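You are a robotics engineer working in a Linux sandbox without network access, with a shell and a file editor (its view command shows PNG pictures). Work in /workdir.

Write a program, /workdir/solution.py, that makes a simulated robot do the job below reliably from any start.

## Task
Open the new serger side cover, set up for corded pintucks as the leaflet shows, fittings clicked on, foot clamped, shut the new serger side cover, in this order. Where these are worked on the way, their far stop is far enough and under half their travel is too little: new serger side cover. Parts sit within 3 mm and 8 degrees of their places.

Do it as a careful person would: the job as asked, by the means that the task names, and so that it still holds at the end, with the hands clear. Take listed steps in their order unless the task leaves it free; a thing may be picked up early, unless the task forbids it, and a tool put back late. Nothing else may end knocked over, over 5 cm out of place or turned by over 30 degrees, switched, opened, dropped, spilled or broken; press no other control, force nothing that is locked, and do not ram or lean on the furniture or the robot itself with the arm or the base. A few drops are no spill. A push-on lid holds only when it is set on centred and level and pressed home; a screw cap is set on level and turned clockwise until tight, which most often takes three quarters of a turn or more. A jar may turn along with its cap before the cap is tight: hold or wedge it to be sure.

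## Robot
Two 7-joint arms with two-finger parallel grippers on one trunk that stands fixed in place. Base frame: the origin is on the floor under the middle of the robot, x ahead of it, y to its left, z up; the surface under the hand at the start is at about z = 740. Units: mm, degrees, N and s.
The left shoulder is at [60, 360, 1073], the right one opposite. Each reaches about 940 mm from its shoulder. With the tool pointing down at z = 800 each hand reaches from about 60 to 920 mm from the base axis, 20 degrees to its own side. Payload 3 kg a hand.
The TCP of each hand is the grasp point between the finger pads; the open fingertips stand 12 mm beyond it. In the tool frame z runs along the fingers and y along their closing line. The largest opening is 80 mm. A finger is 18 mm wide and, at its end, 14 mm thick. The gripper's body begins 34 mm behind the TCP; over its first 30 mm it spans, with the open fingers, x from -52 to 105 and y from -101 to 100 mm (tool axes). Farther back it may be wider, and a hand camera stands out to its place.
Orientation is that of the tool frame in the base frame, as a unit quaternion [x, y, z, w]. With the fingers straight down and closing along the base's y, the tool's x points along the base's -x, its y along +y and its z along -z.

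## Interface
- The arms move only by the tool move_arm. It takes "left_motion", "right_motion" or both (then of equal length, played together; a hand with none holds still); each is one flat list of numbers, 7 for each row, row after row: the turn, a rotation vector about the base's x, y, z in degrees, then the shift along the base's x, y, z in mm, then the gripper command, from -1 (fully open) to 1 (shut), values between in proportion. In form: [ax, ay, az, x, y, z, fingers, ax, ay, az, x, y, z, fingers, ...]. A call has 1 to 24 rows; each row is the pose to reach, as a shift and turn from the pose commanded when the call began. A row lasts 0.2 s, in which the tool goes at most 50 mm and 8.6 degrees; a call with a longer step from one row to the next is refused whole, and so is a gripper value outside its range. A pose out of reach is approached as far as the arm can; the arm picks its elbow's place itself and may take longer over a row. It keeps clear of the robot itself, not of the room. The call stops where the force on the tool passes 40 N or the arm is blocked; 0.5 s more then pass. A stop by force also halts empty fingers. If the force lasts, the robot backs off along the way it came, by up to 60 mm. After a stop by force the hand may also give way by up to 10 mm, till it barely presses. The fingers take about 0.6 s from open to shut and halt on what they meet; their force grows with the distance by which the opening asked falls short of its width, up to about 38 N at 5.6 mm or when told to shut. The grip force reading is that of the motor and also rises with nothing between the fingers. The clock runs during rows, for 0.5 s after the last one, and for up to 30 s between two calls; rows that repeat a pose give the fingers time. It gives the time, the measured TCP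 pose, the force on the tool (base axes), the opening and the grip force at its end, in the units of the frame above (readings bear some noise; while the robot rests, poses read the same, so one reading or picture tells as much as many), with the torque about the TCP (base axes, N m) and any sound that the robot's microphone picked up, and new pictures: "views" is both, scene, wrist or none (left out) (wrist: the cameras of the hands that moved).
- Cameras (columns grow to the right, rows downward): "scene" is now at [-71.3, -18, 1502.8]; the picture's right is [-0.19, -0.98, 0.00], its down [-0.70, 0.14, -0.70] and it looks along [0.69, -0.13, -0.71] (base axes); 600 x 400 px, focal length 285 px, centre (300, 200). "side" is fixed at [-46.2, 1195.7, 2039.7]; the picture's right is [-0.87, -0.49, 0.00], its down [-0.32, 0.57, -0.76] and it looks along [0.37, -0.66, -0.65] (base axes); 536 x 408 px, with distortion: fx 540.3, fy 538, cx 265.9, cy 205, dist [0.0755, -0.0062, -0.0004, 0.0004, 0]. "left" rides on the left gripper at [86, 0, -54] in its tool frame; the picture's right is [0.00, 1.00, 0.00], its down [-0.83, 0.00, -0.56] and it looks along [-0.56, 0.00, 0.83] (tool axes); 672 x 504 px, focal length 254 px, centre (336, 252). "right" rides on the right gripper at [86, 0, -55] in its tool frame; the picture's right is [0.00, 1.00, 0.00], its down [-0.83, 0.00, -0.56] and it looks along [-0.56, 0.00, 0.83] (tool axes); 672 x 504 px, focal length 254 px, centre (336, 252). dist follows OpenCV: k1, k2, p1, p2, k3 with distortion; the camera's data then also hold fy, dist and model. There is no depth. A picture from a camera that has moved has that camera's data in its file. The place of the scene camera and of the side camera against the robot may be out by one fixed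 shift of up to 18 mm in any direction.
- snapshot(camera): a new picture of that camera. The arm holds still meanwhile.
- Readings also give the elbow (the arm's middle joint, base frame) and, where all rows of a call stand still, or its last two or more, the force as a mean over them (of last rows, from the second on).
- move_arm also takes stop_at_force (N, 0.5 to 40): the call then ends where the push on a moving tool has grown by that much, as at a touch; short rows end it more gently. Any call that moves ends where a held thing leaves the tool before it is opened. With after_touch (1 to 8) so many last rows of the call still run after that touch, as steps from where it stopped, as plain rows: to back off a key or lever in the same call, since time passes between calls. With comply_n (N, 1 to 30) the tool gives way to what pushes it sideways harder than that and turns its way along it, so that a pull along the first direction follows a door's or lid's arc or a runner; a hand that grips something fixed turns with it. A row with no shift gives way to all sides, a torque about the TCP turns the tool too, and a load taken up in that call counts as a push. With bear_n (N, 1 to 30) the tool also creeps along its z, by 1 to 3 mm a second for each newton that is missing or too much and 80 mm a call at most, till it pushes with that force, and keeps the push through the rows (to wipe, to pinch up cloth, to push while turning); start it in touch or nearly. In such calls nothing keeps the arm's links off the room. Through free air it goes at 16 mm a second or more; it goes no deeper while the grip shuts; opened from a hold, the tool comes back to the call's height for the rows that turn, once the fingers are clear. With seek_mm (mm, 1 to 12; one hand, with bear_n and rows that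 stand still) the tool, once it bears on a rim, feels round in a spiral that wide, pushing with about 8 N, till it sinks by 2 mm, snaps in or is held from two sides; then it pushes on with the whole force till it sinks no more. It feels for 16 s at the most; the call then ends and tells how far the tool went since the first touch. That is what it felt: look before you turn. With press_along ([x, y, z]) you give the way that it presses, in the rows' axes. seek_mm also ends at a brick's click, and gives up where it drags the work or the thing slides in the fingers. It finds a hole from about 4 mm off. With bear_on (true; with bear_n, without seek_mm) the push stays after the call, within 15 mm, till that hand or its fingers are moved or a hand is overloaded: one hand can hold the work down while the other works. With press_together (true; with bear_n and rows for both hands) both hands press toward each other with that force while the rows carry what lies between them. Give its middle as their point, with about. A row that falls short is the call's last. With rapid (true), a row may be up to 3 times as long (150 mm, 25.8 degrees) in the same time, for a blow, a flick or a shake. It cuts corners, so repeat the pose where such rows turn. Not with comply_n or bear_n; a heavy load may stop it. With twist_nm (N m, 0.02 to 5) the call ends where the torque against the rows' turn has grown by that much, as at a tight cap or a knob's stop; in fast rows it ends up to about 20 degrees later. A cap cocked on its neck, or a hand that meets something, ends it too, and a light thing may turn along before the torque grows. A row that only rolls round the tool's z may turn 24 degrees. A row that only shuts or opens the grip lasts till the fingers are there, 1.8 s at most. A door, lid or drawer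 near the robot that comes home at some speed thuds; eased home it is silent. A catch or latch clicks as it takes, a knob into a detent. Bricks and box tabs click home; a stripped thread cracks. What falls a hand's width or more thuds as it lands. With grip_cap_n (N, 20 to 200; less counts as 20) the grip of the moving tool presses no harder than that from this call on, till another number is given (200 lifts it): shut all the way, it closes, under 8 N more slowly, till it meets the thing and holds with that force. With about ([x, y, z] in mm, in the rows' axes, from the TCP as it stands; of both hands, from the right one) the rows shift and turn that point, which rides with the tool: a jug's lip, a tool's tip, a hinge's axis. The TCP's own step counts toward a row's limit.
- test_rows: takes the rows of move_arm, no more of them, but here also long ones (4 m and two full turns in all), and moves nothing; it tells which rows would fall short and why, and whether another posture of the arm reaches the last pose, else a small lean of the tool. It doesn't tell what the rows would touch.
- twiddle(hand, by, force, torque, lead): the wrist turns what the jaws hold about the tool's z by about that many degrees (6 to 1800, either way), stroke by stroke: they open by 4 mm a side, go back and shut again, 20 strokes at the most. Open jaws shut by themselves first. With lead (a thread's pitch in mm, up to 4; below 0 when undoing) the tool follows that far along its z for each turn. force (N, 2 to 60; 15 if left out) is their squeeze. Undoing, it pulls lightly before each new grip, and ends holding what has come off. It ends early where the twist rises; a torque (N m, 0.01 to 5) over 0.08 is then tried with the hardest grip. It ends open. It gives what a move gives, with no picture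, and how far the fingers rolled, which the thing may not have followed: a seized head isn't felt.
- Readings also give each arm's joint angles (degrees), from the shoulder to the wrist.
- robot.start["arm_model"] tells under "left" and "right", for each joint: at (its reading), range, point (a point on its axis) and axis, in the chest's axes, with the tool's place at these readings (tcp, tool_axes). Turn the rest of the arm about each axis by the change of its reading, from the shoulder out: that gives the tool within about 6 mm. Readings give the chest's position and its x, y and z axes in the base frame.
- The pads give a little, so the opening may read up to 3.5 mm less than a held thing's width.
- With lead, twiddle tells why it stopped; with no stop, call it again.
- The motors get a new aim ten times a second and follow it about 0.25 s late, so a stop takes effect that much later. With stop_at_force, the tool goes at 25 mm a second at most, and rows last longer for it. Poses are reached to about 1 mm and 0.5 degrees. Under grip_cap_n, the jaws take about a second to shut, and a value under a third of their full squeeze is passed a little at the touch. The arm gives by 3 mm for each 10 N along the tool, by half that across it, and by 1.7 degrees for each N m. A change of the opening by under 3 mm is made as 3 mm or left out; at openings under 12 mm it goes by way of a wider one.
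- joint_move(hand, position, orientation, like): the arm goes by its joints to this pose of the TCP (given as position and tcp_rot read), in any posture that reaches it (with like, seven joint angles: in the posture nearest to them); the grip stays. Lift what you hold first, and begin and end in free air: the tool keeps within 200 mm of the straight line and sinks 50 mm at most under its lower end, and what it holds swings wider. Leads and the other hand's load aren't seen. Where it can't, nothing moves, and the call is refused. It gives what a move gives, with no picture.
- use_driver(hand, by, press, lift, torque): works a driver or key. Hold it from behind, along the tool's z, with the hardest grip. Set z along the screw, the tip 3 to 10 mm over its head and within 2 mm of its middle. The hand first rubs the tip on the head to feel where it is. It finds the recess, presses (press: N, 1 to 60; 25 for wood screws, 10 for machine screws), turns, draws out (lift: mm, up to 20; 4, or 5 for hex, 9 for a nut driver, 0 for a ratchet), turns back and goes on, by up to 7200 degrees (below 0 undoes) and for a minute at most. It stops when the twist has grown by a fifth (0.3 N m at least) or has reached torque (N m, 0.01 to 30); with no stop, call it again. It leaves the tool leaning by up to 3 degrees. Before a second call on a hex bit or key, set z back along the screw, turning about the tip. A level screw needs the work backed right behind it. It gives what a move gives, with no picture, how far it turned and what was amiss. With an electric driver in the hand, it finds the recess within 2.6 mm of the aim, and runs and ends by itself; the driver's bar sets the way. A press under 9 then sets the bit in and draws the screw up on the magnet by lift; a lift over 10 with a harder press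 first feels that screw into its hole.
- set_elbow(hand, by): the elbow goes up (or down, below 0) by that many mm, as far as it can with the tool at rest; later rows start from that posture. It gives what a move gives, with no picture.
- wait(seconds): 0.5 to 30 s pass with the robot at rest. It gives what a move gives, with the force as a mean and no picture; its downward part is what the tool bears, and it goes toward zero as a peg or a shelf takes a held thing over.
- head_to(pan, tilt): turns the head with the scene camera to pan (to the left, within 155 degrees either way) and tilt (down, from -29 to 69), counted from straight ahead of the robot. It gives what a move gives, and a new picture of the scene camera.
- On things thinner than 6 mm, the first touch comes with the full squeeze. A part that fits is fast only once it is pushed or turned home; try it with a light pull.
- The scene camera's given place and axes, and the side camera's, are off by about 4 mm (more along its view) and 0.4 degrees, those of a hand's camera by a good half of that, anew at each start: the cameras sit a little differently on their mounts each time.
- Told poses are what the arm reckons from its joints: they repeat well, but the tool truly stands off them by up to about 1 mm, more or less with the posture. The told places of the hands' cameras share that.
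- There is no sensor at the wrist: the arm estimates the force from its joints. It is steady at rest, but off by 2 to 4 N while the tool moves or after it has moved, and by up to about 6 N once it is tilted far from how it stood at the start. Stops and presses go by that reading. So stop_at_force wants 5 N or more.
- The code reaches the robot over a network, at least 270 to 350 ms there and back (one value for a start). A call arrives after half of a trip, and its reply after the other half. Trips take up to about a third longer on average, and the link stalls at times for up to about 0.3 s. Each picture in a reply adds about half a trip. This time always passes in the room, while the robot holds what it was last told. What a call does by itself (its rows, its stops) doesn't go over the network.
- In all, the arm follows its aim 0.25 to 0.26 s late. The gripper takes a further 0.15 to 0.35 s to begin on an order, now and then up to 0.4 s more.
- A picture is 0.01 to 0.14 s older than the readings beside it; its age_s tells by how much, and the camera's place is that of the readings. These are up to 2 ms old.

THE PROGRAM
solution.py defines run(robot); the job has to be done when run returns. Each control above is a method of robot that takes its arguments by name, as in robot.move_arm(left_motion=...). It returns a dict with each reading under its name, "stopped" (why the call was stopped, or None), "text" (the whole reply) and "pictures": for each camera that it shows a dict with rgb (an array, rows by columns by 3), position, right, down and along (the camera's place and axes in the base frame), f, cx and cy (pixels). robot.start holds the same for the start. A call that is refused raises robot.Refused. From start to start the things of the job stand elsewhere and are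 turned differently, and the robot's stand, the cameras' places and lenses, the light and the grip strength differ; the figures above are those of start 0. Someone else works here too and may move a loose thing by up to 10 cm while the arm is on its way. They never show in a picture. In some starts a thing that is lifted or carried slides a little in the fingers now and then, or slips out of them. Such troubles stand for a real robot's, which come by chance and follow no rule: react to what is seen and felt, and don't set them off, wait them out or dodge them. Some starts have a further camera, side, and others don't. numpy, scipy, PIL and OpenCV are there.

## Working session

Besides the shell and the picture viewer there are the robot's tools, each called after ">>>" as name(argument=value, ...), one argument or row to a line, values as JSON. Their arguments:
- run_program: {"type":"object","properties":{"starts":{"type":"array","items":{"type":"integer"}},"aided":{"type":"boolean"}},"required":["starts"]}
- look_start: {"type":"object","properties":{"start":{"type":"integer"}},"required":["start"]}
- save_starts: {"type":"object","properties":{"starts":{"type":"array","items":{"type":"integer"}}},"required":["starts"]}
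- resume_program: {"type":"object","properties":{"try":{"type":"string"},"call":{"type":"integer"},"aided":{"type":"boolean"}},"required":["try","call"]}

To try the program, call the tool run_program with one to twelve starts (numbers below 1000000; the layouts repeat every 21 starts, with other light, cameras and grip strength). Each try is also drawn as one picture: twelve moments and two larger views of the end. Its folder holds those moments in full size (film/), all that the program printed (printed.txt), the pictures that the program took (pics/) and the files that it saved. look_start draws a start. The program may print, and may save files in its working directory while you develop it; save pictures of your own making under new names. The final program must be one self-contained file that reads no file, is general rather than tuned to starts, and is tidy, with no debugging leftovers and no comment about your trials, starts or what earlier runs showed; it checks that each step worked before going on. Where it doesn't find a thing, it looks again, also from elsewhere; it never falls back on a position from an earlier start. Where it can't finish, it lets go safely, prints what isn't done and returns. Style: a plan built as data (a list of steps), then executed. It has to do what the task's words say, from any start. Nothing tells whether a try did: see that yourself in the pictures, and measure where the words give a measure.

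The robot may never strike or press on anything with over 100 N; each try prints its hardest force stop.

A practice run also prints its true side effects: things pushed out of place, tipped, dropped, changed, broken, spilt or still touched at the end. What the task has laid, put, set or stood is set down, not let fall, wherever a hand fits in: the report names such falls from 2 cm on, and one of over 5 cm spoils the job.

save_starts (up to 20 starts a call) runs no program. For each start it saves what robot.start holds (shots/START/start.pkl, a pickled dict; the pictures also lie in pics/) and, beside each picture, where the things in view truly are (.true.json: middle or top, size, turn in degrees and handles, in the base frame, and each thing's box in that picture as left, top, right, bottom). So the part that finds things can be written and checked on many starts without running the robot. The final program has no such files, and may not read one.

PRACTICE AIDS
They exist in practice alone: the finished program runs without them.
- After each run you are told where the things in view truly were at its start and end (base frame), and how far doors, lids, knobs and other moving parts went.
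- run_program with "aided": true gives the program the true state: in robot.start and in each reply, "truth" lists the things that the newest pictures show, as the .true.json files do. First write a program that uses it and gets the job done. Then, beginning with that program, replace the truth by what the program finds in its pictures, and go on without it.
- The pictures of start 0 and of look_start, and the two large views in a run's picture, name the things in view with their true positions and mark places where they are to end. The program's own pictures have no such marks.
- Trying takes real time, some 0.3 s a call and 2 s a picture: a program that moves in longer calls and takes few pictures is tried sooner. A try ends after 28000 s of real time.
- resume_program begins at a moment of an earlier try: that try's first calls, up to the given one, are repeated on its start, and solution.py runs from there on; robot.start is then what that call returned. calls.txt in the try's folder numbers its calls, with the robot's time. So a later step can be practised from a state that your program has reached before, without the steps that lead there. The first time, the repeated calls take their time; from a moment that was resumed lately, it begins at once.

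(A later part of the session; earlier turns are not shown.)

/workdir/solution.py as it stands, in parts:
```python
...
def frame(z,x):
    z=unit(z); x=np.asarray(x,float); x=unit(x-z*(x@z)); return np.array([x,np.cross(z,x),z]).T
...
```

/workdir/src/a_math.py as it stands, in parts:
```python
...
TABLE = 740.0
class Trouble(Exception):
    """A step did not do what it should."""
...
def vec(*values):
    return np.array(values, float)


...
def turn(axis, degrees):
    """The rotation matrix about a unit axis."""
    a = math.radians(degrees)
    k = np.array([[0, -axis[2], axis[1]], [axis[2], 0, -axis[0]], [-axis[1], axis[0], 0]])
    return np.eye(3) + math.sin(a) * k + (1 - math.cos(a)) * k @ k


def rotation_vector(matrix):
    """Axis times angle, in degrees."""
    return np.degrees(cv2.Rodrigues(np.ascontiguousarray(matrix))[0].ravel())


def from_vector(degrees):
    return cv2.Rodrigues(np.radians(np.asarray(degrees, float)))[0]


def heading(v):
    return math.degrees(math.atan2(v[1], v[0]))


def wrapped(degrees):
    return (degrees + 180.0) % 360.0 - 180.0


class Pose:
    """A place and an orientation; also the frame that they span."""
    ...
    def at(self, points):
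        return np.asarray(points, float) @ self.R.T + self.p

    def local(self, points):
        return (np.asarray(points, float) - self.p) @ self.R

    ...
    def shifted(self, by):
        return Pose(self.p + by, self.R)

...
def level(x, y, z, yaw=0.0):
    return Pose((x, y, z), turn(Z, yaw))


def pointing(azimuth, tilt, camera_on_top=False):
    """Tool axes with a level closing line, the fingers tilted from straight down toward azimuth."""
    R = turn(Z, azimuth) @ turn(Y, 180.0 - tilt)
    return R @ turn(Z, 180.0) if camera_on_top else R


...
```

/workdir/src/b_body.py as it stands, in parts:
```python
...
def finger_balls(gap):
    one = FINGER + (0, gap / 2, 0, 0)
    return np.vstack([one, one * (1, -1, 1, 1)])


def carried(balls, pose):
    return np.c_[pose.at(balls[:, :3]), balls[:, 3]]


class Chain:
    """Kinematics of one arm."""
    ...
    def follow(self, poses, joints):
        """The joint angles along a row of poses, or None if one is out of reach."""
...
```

View /workdir/v/a.png

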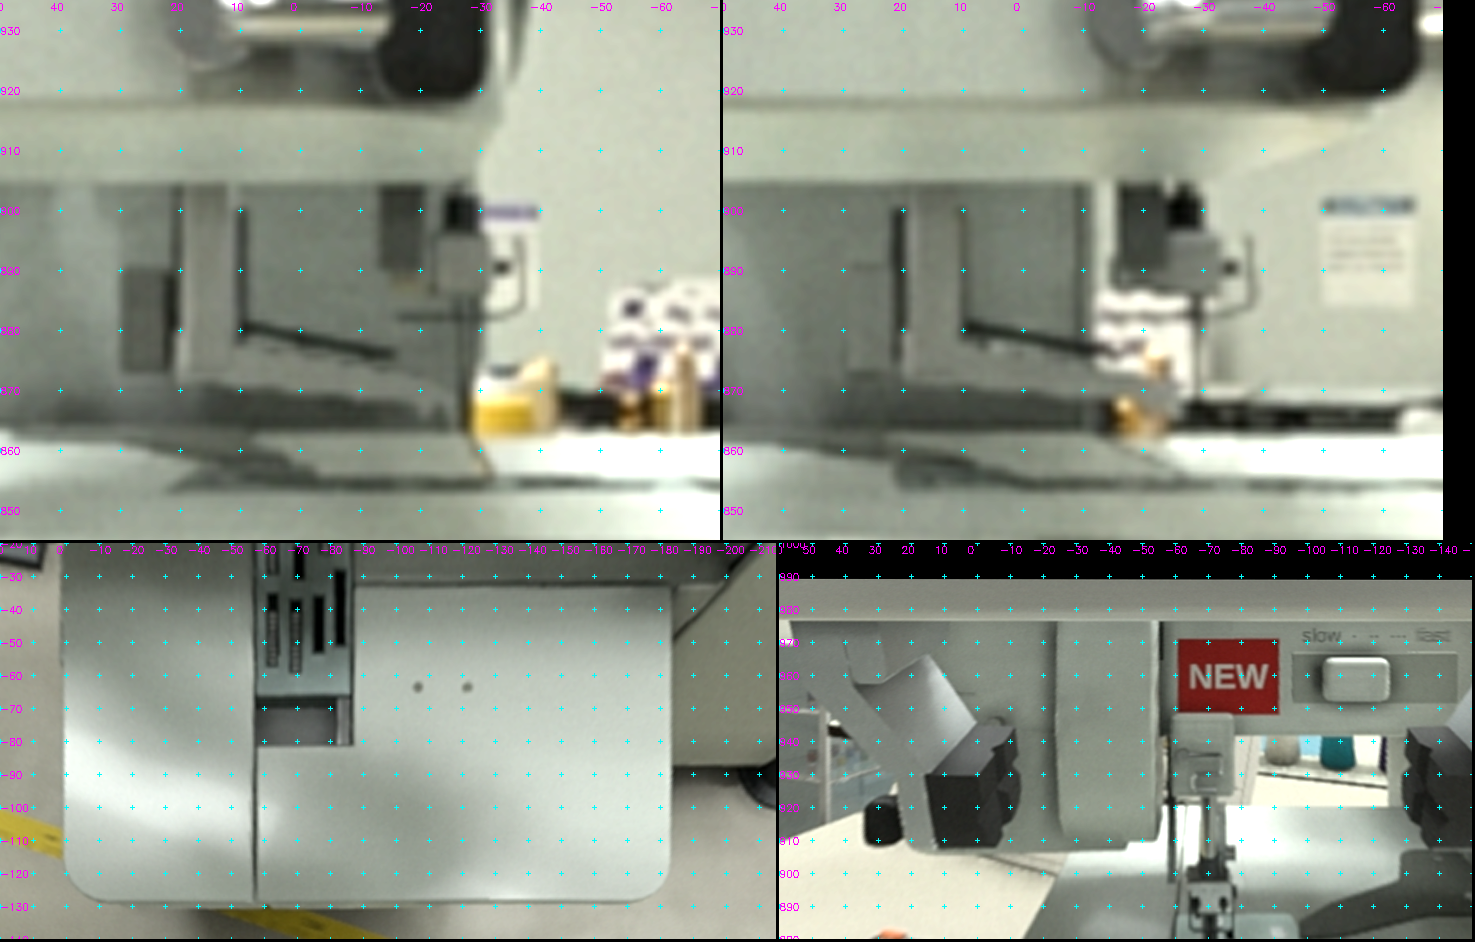

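```bash
cd /workdir
python3 - <<'E'
s=open('/workdir/src/a_math.py').read()
a=s.index('def pointing(');s=s[:a]+'''def pointing(azimuth, tilt):
    """Tool axes with a level closing line, the fingers tilted from straight down toward the azimuth.

    The camera is under the fingers when the tilt is positive, and over them when it is negative.
    """
    return turn(Z, azimuth) @ turn(Y, 180.0 - tilt)


def tilt_of(R):
    return math.degrees(math.atan2(-R[2, 0], -R[2, 2]))


def between(a, b, step=45.0, swing=8.0):
    """Poses along the straight way from a to b, without a."""
    w = rotation_vector(b.R @ a.R.T)
    n = max(1, math.ceil(np.linalg.norm(b.p - a.p) / step), math.ceil(np.linalg.norm(w) / swing))
    return [Pose(a.p + (b.p - a.p) * k / n, from_vector(w * k / n) @ a.R) for k in range(1, n + 1)]

'''
open('/workdir/src/a_math.py','w').write(s)
E
cat > src/c_scene.py <<'E'

# ---------------------------------------------------------------- things in the way

class Block:
    """A box between two corners of a frame, its edges rounded."""

    def __init__(self, frame, low, high, rounding=0.0):
        self.frame = frame @ Pose((vec(*low) + high) / 2)
        self.half, self.rounding = (vec(*high) - low) / 2, rounding
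        reach = np.abs(self.frame.R) @ self.half
        self.low, self.high = self.frame.p - reach, self.frame.p + reach

    def distance(self, points):
        d = np.abs(self.frame.local(points)) - self.half + self.rounding
        return np.linalg.norm(np.maximum(d, 0), axis=-1) + np.minimum(d.max(-1), 0) - self.rounding


class Post:
    """An upright cylinder or cone."""

    def __init__(self, foot, height, radius, top_radius=None):
        self.foot, self.height = vec(*foot), height
        self.radii = radius, radius if top_radius is None else top_radius
        wide = max(self.radii)
        self.low, self.high = self.foot - (wide, wide, 0), self.foot + (wide, wide, height)

    def distance(self, points):
        d = points - self.foot
        out = np.hypot(d[..., 0], d[..., 1]) - np.interp(d[..., 2], (0, self.height), self.radii)
        up = np.abs(d[..., 2] - self.height / 2) - self.height / 2
        return np.hypot(np.maximum(out, 0), np.maximum(up, 0)) + np.minimum(np.maximum(out, up), 0)


def clearance(solids, balls, enough=40.0):
    """The least distance from balls (one set, or a stack of sets) to the solids."""
    balls = np.asarray(balls)
    flat = balls.reshape(-1, 4)
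    least = np.full(len(flat), enough)
    low, high = flat[:, :3] - flat[:, 3:] - enough, flat[:, :3] + flat[:, 3:] + enough
    lowest, highest = low.min(0), high.max(0)
    for solid in solids:
        if (solid.low < highest).all() and (solid.high > lowest).all():
            near = np.flatnonzero(((low < solid.high) & (high > solid.low)).all(1))
            least[near] = np.minimum(least[near], solid.distance(flat[near, :3]) - flat[near, 3])
    return least.reshape(balls.shape[:-1]).min(-1)


BED, DECK = 854.0, 946.0
CONE_PINS = [(150.5, -186.0), (150.5, -260.0), (148.0, -335.5)]
REEL_PIN = (53.0, -340.5)
PIN_TOP = 1008.0
MAST, MAST_TOP = (98.0, -279.0), 1144.0
HINGE = vec(0, 0, 758)
COVER_TRAVEL = 55.0
LEVER_PIVOT, LEVER_TRAVEL = vec(0.3, 36, 912), 50.0
SERGER_BLOCKS = {
    "bed": ((-129, -184, TABLE), (126, -58, BED), 0),
    "pillar": ((-38, -311, TABLE), (173, -183, DECK), 0),
    "door handle": ((-46, -300, 866), (-36, -284, 902), 0),
    "head": ((-34, -311, 940), (74, 31, 1016), 18),
    "face": ((-34, -58, 903), (74, 31, 975), 6),
    "take-up": ((-42, -56, 908), (-30, -24, 1005), 3),
    "needle housing": ((-39, -80, 922), (-15, -59, 950), 0),
    "needle": ((-38, -80, 880), (25, -60, 925), 0),
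    "slider": ((-42, -126, 950), (-30, -102, 968), 0),
    "selector": ((-44, -262, 955), (-30, -240, 975), 0),
    "dial": ((-30, -329, 940), (14, -305, 984), 0),
    "feed lever": ((-33, -331, 802), (1, -305, 815), 0),
    "handwheel": ((50, -332, 786), (118, -305, 854), 0),
    "deck": ((21, -363, 893), (196, -150, DECK), 0),
    "lever": ((-30, 28, 886), (8, 44, 921), 0)}


def serger_solids(frame, cover_angle):
    solids = {name: Block(frame, *shape) for name, shape in SERGER_BLOCKS.items()}
    cover = frame @ Pose(HINGE, turn(X, -cover_angle))
    solids["cover wall"] = Block(cover, (-125, -8, -6), (126, 2, 96))
    solids["cover top"] = Block(cover, (-129, -58, 88), (126, 2, 96))
    solids["cover front"] = Block(cover, (-122, -58, 0), (-80, 0, 96))
    solids["cover back"] = Block(cover, (116, -58, 0), (126, 0, 96))
    solids["cover handle"] = Block(cover, (-51, 0, 79), (-9, 9, 87))
    solids["mast"] = Post(frame.at((*MAST, DECK)), MAST_TOP - DECK, 6.5)
    for k, pin in enumerate(CONE_PINS + [REEL_PIN]):
        solids[f"pin {k}"] = Post(frame.at((*pin, DECK)), PIN_TOP - DECK, 6, 3)
    solids["table"] = Block(level(0, 0, 0), (150, -1500, 700), (1500, 1500, TABLE))
    return solids

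E
cat > src/d_hand.py <<'E'

# ---------------------------------------------------------------- moving

OPEN = 80.0
NO_LOAD = np.empty((0, 4))


class Hand:
    """One arm with its gripper and its camera."""

    def __init__(self, rig, side):
        start = rig.robot.start
        self.rig, self.side = rig, side
        chest = Pose(start["chest position"], np.array(start["chest axes"], float).T)
        self.chain = Chain(start["arm_model"][side], chest)
        self.middle = 70.0 * self.chain.handed
        self.opening, self.load = OPEN, NO_LOAD
        self.correction = np.zeros(6)
        self.read(start)
        self.aim = self.pose

    def read(self, reply):
        def reading(name):
            return np.array(reply[f"{self.side}_{name}"], float)
        self.pose = Pose(reading("position"), Rotation.from_quat(reading("tcp_rot")).as_matrix())
        self.joints, self.force = reading("joint angles"), reading("contact_force")
        self.gap = float(reading("finger_gap"))

    def azimuth(self, R):
        """The azimuth of tool axes, counted within the wrist's own range of roll."""
        return self.middle + wrapped(heading(R[:, 1]) - 90.0 - self.middle)

    def sweep(self, start, way, step=45.0, swing=8.0):
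        """Poses along straight ways; the closing line stays level and the roll in its range."""
        poses = [start]
        for goal in way:
            a = poses[-1]
            ends = np.array([(self.azimuth(p.R), tilt_of(p.R)) for p in (a, goal)])
            n = math.ceil(max(np.linalg.norm(ends[1] - ends[0]) / swing, np.linalg.norm(goal.p - a.p) / step))
            for k in range(1, n):
                angles = ends[0] + (ends[1] - ends[0]) * k / n
                poses += between(poses[-1], Pose(a.p + (goal.p - a.p) * k / n, pointing(*angles)), 49, 8.4)
            poses += between(poses[-1], goal, 49, 8.4)
        return poses[1:]

    def balls(self, gap=None, load=None):
        """The hand and what it holds, in the tool's frame."""
        gap = max(self.gap, self.opening) if gap is None else gap
        return np.vstack([PALM, finger_balls(gap), self.load if load is None else load])

    def room(self, solids, poses, joints=None, gap=None, load=None, least=-np.inf):
        """The clearance at each of a row of poses and the postures there; None if they can't be taken."""
        own = self.balls(gap, load)
        room = clearance(solids, [carried(own, pose) for pose in poses])
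        if (room < least).any():
            return None
        postures = self.chain.follow(poses, self.joints if joints is None else joints)
        if postures is None:
            return None
        room = np.minimum(room, clearance(solids, [self.chain.balls(q) for q in postures]) - 4)
        return (room, postures) if (room >= least).all() else None

    def play(self, poses, **options):
        """Goes through the poses, a row each. False if the arm was stopped on the way."""
        command = float(np.clip(1 - self.opening / 40, -1, 1))
        views = options.pop("views", None)
        for first in range(0, len(poses), 24):
            part = poses[first:first + 24]
            rows = [float(x) for pose in part
                    for x in (*rotation_vector(pose.R @ self.aim.R.T), *(pose.p - self.aim.p), command)]
            if views and first + 24 >= len(poses):
                options["views"] = views
            reply = self.rig.call("move_arm", **{f"{self.side}_motion": rows}, **options)
            if reply["stopped"]:
                return False
            self.aim = part[-1]
        return True

    def go(self, *way, step=45.0, settle=0, **options):
        poses = self.sweep(self.aim, way, step)
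        return self.play(poses + poses[-1:] * settle, **options)

    def must_go(self, *way, **options):
        if not self.go(*way, **options):
            raise Trouble(f"the {self.side} hand was stopped: {self.rig.reply['stopped']}")

    def grip(self, opening, **options):
        self.opening = opening
        self.play([self.aim] * 2, **options)

    def routes(self, start, goal, hubs):
        """Ways from start to goal, the plainest first."""
        yield [goal]
        floor = min(start.p[2], goal.p[2])
        heights = [h for h in np.arange(880.0, 1330.0, 55.0) if h > floor + 20]

        def lifted(pose, height):
            return pose.shifted(max(height - pose.p[2], 0) * Z)
        for height in heights:
            yield [lifted(start, height), lifted(goal, height), goal]
        for height in heights:
            for hub in hubs:
                place = vec(*hub[:2], height)
                yield [lifted(start, height), Pose(place, start.R), Pose(place, goal.R), lifted(goal, height), goal]
                yield [Pose(place, start.R), Pose(place, goal.R), goal]

    def plan(self, solids, goal, hubs, then=(), start=None, joints=None, gap=None, load=None):
        """The first roomy route to the goal from which the poses after it can be reached."""
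        start = start or self.aim
        own = self.balls(gap, load)
        ends = clearance(solids, [carried(own, start), carried(own, goal)])
        best = None
        for way in self.routes(start, goal, hubs):
            poses = self.sweep(start, way, 20, 6)
            places = np.array([pose.p for pose in poses])
            wanted = np.minimum(22.0, np.minimum(*(
                end - 2 + 0.12 * np.linalg.norm(places - pose.p, axis=1) for end, pose in zip(ends, (start, goal)))))
            found = self.room(solids, poses, joints, gap, load, np.minimum(wanted, 5.0))
            if found is None:
                continue
            postures = self.chain.follow(then, found[1][-1])
            if postures is None or then and clearance(solids, [self.chain.balls(q) for q in postures]).min() < 4:
                continue
            lack = (wanted - found[0]).max()
            if best is None or lack < best[0]:
                best = lack, way, (postures or found[1])[-1]
            if lack <= 0:
                break
        return best and best[1:]


class Rig:
    """The robot: it keeps both hands' readings, and what was last heard, up to date."""

    def __init__(self, robot):
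        self.robot, self.reply, self.sounds = robot, robot.start, []
        self.left, self.right = Hand(self, "left"), Hand(self, "right")

    def call(self, control, **arguments):
        try:
            self.reply = getattr(self.robot, control)(**arguments)
        except self.robot.Refused as refusal:
            raise Trouble(f"{control} was refused: {refusal}") from None
        for hand in (self.left, self.right):
            if f"{hand.side}_position" in self.reply:
                hand.read(self.reply)
            if self.reply["stopped"]:
                hand.aim = hand.pose
        self.sounds += [line for line in self.reply["text"].splitlines() if line.startswith("sound")]
        return self.reply

E
cat > dev.py <<'E'
import sys,glob,pickle,json
sys.path.insert(0,'/workdir')
def source(): return ''.join(open(f).read() for f in sorted(glob.glob('/workdir/src/*.py')))
open('/workdir/built.py','w').write(source())
from built import *
class Fake:
    class Refused(Exception):pass
    def __init__(s,n): s.start=pickle.load(open(f'/workdir/shots/{n}/start.pkl','rb'))
def things(s):
    th={}
    for f in sorted(glob.glob(f'/workdir/shots/{s}/pics/*.true.json')):
        for t in json.load(open(f))['things']: th.setdefault((t['name'],tuple(t['centre'])),t)
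    return list(th.values())
def true_frame(s):
    p=[t for t in things(s) if 'side cover' in t['name']][0]['pivot'];return level(p[0],p[1],0,20)
E
cat > /tmp/a.py <<'E'
import sys; sys.path.insert(0,'/workdir')
from dev import *
import time
for s in (19,0,13,17):
    rig=Rig(Fake(s));H=rig.right;F=true_frame(s)
    for name,pin,z,gap in [('holder0',0,DECK+38,44),('holder1',1,DECK+38,44),('holder2',2,DECK+38,44),('cone0',0,DECK+92,56),('cone1',1,DECK+92,56),('cone2',2,DECK+92,56),('reel',3,DECK+26,58),('cap',3,DECK+51,40)]:
        S=serger_solids(F,55);del S[f'pin {pin}']
        if 'holder' not in name:
            for k in range(min(pin,3)): S[f'c{k}']=Post(F.at((*CONE_PINS[k],DECK)),115,28,15)
        P=F.at((*(CONE_PINS+[REEL_PIN])[pin],z));out=[]
        for tilt in (-45,-30,-15,0,15,30,45,60):
            ok=[]
            for az in range(-100,250,10):
                g=Pose(P,pointing(az,tilt));own=H.balls(gap)
                poses=[g.shifted(Z*h) for h in (75,50,25,0)]
                if clearance(S.values(),[carried(own,p) for p in poses]).min()<3: continue
                q=H.chain.follow(H.sweep(H.aim,[poses[0]],100,20),H.joints)
                r=q and H.room(S.values(),poses,q[-1],gap,least=3)
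                if r: ok.append((az,int(r[0].min())))
            if ok: b=max(ok,key=lambda x:x[1]);out.append(f'{tilt}:{len(ok)}x{b}')
        print(s,name,' '.join(out))
E
time python3 /tmp/a.py
```

```text
19 holder0 -45:8x(30, 24) -30:8x(40, 24) -15:15x(50, 24) 0:17x(230, 20) 15:8x(230, 24) 30:7x(220, 24) 45:7x(210, 24) 60:2x(240, 22)
19 holder1 -45:6x(10, 8) -30:6x(-30, 11) -15:5x(70, 10) 0:10x(-10, 3) 15:10x(230, 9) 30:8x(200, 12) 45:3x(200, 15)
19 holder2 -45:8x(-60, 24) -30:8x(-60, 18) -15:10x(-60, 11) 15:13x(150, 13) 30:11x(130, 24) 45:8x(120, 24) 60:4x(120, 25)
19 cone0 -45:16x(40, 36) -30:20x(40, 36) -15:28x(40, 36) 0:26x(-100, 36) 15:25x(-100, 36) 30:19x(-100, 36) 45:12x(-100, 36) 60:6x(-100, 35)
19 cone1 -45:4x(-10, 15) -30:8x(-10, 15) -15:10x(-10, 16) 0:13x(70, 9) 15:13x(170, 16) 30:9x(170, 15) 45:4x(170, 15) 60:3x(140, 6)
19 cone2 -45:9x(-70, 35) -30:10x(-80, 32) -15:13x(-80, 32) 0:23x(-70, 24) 15:15x(100, 32) 30:14x(110, 36) 45:10x(110, 36) 60:9x(110, 36)
19 reel 
19 cap -45:2x(-80, 6) -30:2x(-80, 6) -15:1x(-30, 4) 0:2x(80, 4) 15:3x(90, 6) 30:2x(90, 6) 45:2x(100, 6) 60:3x(110, 7)
0 holder0 -15:9x(60, 19) 0:17x(230, 20) 15:2x(240, 19)
0 holder1 -15:2x(70, 10) 15:3x(230, 9)
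0 holder2 -45:2x(-60, 24) -30:2x(-60, 18) -15:5x(-60, 10) 15:8x(140, 12) 30:2x(120, 18) 45:2x(120, 24) 60:1x(110, 15)
0 cone0 -45:7x(110, 35) -30:10x(110, 36) -15:19x(120, 36) 0:26x(-100, 36) 15:17x(-90, 36) 30:10x(-80, 36) 45:4x(-70, 35) 60:4x(-70, 24)
0 cone1 -15:4x(80, 10) 0:13x(70, 9) 15:3x(-100, 14)
0 cone2 -45:5x(-70, 35) -30:5x(-80, 32) -15:7x(-80, 32) 0:23x(-70, 24) 15:6x(100, 32) 30:6x(110, 36) 45:6x(110, 36) 60:6x(110, 36)
0 reel 
0 cap -45:2x(-80, 6) -30:2x(-80, 6) -15:1x(-30, 4) 0:2x(80, 4) 15:3x(90, 6) 30:2x(90, 6) 45:2x(100, 6) 60:3x(110, 7)
13 holder0 
13 holder1 
13 holder2 
13 cone0 30:2x(50, 9)
13 cone1 
13 cone2 45:2x(70, 18) 60:3x(80, 25)
13 reel 
13 cap -45:2x(-80, 6) -30:2x(-80, 6) 0:2x(80, 4) 15:2x(90, 6) 30:2x(90, 6) 45:2x(100, 6) 60:3x(110, 7)
17 holder0 -15:5x(230, 10)
17 holder1 
17 holder2 
17 cone0 -45:6x(120, 35) -30:6x(120, 36) -15:9x(130, 36) 15:8x(-50, 36) 30:8x(-60, 36) 45:3x(-60, 35) 60:3x(-60, 24)
17 cone1 
17 cone2 -15:1x(190, 5) 30:1x(70, 8) 45:2x(70, 18) 60:3x(80, 25)
17 reel 
17 cap -45:2x(-80, 6) -30:2x(-80, 6) -15:1x(-30, 4) 0:2x(80, 4) 15:3x(90, 6) 30:2x(90, 6) 45:2x(100, 6) 60:2x(100, 6)
real	0m30.749s
user	0m30.674s
sys	0m0.108s
```

```bash
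cd /workdir && ls -la . src runs
```

```text
.:
total 120
drwxr-xr-x  8 agent agent  4096 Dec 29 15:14 .
drwxr-xr-x 22 root  root   4096 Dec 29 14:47 ..
-rw-r--r--  1 agent agent  2509 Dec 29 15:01 ba.py
-rw-r--r--  1 agent agent 18434 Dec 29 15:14 built.py
-rw-r--r--  1 agent agent   176 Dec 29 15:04 cal0_left.npy
-rw-r--r--  1 agent agent   176 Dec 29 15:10 cal0_right.npy
-rw-r--r--  1 agent agent   689 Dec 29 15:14 dev.py
-rw-r--r--  1 agent agent   342 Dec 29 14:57 e1.py
-rw-r--r--  1 agent agent  1351 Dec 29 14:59 e2.py
-rw-r--r--  1 agent agent  1522 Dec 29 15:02 e3.py
-rw-r--r--  1 agent agent  1935 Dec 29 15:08 e4.py
-rw-r--r--  1 agent agent   920 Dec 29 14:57 geo.py
-rw-r--r--  1 agent agent   349 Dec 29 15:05 lay.py
-rw-r--r--  1 agent agent   668 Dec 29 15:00 mont.py
-rw-r--r--  1 agent agent  2778 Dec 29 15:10 ortho.py
drwxr-xr-x  2 agent agent  4096 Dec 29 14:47 pics
-rw-r--r--  1 agent agent    35 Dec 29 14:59 runinfo.sh
drwxr-xr-x  6 agent agent  4096 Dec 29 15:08 runs
drwxr-xr-x 23 agent agent  4096 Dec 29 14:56 shots
-rw-r--r--  1 agent agent  5639 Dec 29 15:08 solution.py
drwxr-xr-x  2 agent agent  4096 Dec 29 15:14 src
drwxr-xr-x  3 agent agent  4096 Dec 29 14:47 start0
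drwxr-xr-x  2 agent agent  4096 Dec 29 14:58 v
-rw-r--r--  1 agent agent  3704 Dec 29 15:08 xlib.py

runs:
total 24
drwxr-xr-x 6 agent agent 4096 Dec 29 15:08 .
drwxr-xr-x 8 agent agent 4096 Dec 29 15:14 ..
drwxr-xr-x 4 agent agent 4096 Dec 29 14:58 003_start0
drwxr-xr-x 4 agent agent 4096 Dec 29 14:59 004_start0
drwxr-xr-x 4 agent agent 4096 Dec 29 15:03 005_start0
drwxr-xr-x 4 agent agent 4096 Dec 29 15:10 006_start0

src:
total 32
drwxr-xr-x 2 agent agent 4096 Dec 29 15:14 .
drwxr-xr-x 8 agent agent 4096 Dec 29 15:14 ..
-rw-r--r-- 1 agent agent 2892 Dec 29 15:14 a_math.py
-rw-r--r-- 1 agent agent 4646 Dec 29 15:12 b_body.py
-rw-r--r-- 1 agent agent 4011 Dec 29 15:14 c_scene.py
-rw-r--r-- 1 agent agent 6885 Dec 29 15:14 d_hand.py
```

```bash
cd /workdir && cat src/a_math.py src/b_body.py
```

```text
"""Sets a serger up for corded pintucks with two arms.

Lengths are in mm, angles in degrees, forces in N. Places on the serger are given in its own
frame (u to its back, v to its left, z up from the floor), whose origin is on the side cover's hinge.
"""
import math

import cv2
import numpy as np
from scipy.optimize import least_squares
from scipy.spatial.transform import Rotation

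X, Y, Z = np.eye(3)
TABLE = 740.0


class Trouble(Exception):
    """A step did not do what it should."""


# ---------------------------------------------------------------- geometry

def vec(*values):
    return np.array(values, float)


def unit(v):
    v = np.asarray(v, float)
    return v / np.linalg.norm(v, axis=-1, keepdims=True)


def turn(axis, degrees):
    """The rotation matrix about a unit axis."""
    a = math.radians(degrees)
    k = np.array([[0, -axis[2], axis[1]], [axis[2], 0, -axis[0]], [-axis[1], axis[0], 0]])
    return np.eye(3) + math.sin(a) * k + (1 - math.cos(a)) * k @ k


def rotation_vector(matrix):
    """Axis times angle, in degrees."""
    return np.degrees(cv2.Rodrigues(np.ascontiguousarray(matrix))[0].ravel())


def from_vector(degrees):
    return cv2.Rodrigues(np.radians(np.asarray(degrees, float)))[0]


def heading(v):
    return math.degrees(math.atan2(v[1], v[0]))


def wrapped(degrees):
    return (degrees + 180.0) % 360.0 - 180.0


class Pose:
    """A place and an orientation; also the frame that they span."""

    def __init__(self, p, R=np.eye(3)):
        self.p, self.R = np.array(p, float), np.array(R, float)

    def __matmul__(self, other):
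        return Pose(self.at(other.p), self.R @ other.R)

    def at(self, points):
        return np.asarray(points, float) @ self.R.T + self.p

    def local(self, points):
        return (np.asarray(points, float) - self.p) @ self.R

    def inverse(self):
        return Pose(-self.p @ self.R, self.R.T)

    def shifted(self, by):
        return Pose(self.p + by, self.R)

    def backed(self, by):
        return self.shifted(-by * self.R[:, 2])

    @property
    def yaw(self):
        return heading(self.R[:, 0])


def level(x, y, z, yaw=0.0):
    return Pose((x, y, z), turn(Z, yaw))


def pointing(azimuth, tilt):
    """Tool axes with a level closing line, the fingers tilted from straight down toward the azimuth.

    The camera is under the fingers when the tilt is positive, and over them when it is negative.
    """
    return turn(Z, azimuth) @ turn(Y, 180.0 - tilt)


def tilt_of(R):
    return math.degrees(math.atan2(-R[2, 0], -R[2, 2]))


def between(a, b, step=45.0, swing=8.0):
    """Poses along the straight way from a to b, without a."""
    w = rotation_vector(b.R @ a.R.T)
    n = max(1, math.ceil(np.linalg.norm(b.p - a.p) / step), math.ceil(np.linalg.norm(w) / swing))
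    return [Pose(a.p + (b.p - a.p) * k / n, from_vector(w * k / n) @ a.R) for k in range(1, n + 1)]


# ---------------------------------------------------------------- the robot's body

def ball_box(low, high, radius, spacing):
    """Balls (x, y, z, radius) that line a box from inside."""
    axes = [np.linspace(a + radius, b - radius, math.ceil((b - a - 2 * radius) / spacing) + 1)
            for a, b in zip(low, high)]
    grid = np.stack(np.meshgrid(*axes, indexing="ij"), -1).reshape(-1, 3)
    outer = ((grid == grid.min(0)) | (grid == grid.max(0))).any(1)
    return np.c_[grid[outer], np.full(outer.sum(), radius)]


def ball_line(a, b, radius, count):
    return np.c_[np.linspace(a, b, count), np.broadcast_to(radius, count)]


PALM = np.vstack([
    ball_box((-20, -102, -102), (20, 101, -34), 9, 13),
    ball_line((0, 0, -70), (0, 0, -100), (24, 30, 33), 3),
    ball_box((-53, -17, -82), (-28, 17, -43), 5, 9),
    ball_line((28, 0, -95), (84, 0, -70), 7, 7),
    ball_box((74, -14, -83), (111, 14, -47), 8, 11),
    ball_line((0, 0, -148), (0, 0, -240), 46, 5),
    [(34 * math.cos(a), 34 * math.sin(a), -118, 11) for a in np.arange(16) * math.pi / 8],
    ball_line((0, 45, -128), (0, 70, -128), 24, 2),
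    ball_line((0, -45, -114), (0, -92, -114), 10, 4)])
FINGER = np.vstack([
    ball_box((-9, 0, -6), (9, 14, 12), 2.5, 6.5),
    ball_line((-5, 14, -10), (-5, 21, -28), 5.5, 3),
    ball_line((5, 14, -10), (5, 21, -28), 5.5, 3)])
HAND_CAMERA = Pose((86, 0, -54), np.array([[0, 1, 0], [-0.827, 0, -0.5622], [-0.5622, 0, 0.827]]).T)


def finger_balls(gap):
    one = FINGER + (0, gap / 2, 0, 0)
    return np.vstack([one, one * (1, -1, 1, 1)])


def carried(balls, pose):
    return np.c_[pose.at(balls[:, :3]), balls[:, 3]]


class Chain:
    """Kinematics of one arm."""

    def __init__(self, model, chest):
        self.zero = np.array(model["at"], float)
        self.low, self.high = np.array(model["range"], float).T
        self.points = chest.at(model["point"])
        self.axes = unit(np.array(model["axis"], float) @ chest.R.T)
        axes = Rotation.from_matrix(np.array(model["tool_axes"], float).T).as_matrix()
        self.tool = chest @ Pose(model["tcp"], axes)
        self.handed = -np.sign(model["point"][0][1])

    def forward(self, joints):
        """The tool's pose, and a point on each joint's axis with that axis."""
        R, t = np.eye(3), np.zeros(3)
        points, axes = np.empty((7, 3)), np.empty((7, 3))
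        for i in range(7):
            points[i], axes[i] = R @ self.points[i] + t, R @ self.axes[i]
            R = R @ turn(self.axes[i], joints[i] - self.zero[i])
            t = points[i] - R @ self.points[i]
        return Pose(t, R) @ self.tool, points, axes

    def solve(self, pose, joints, rounds=12, margin=3.0):
        """The joint angles nearest to the given ones that reach the pose, or None."""
        q = np.array(joints, float)
        low, high = np.minimum(self.low + margin, q), np.maximum(self.high - margin, q)
        for _ in range(rounds):
            tool, points, axes = self.forward(q)
            error = np.r_[(pose.p - tool.p) / 400, np.radians(rotation_vector(pose.R @ tool.R.T))]
            if np.abs(error).max() < 0.002:
                return q
            jacobian = np.vstack([np.cross(axes, tool.p - points).T / 400, axes.T])
            for _ in range(2):
                step = np.degrees(jacobian.T @ np.linalg.solve(jacobian @ jacobian.T + 4e-4 * np.eye(6), error))
                stuck = ((q <= low) & (step < 0)) | ((q >= high) & (step > 0))
                if not stuck.any():
                    break
                jacobian[:, stuck] = 0
            q = np.clip(q + step * min(1.0, 25 / max(np.abs(step).max(), 1e-9)), low, high)
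        return None

    def follow(self, poses, joints):
        """The joint angles along a row of poses, or None if one is out of reach."""
        postures = []
        for pose in poses:
            joints = self.solve(pose, joints)
            if joints is None:
                return None
            postures.append(joints)
        return postures

    def balls(self, joints):
        """Balls that hold the elbow, the forearm and the wrist. The forearm is cranked inward."""
        _, points, axes = self.forward(joints)
        elbow, wrist, inward = points[3], points[5], axes[5] * self.handed
        back = axes[4] * np.sign(axes[4] @ (elbow - wrist))
        return np.vstack([
            ball_line(wrist, wrist + 78 * inward, 54, 3),
            ball_line(wrist + 80 * inward + 50 * back, wrist + 50 * inward + 190 * back, 48, 4),
            ball_line(wrist + 230 * back, wrist + 330 * back, 62, 3),
            ball_line(elbow - 50 * axes[3], elbow + 50 * axes[3], 66, 2)])
```

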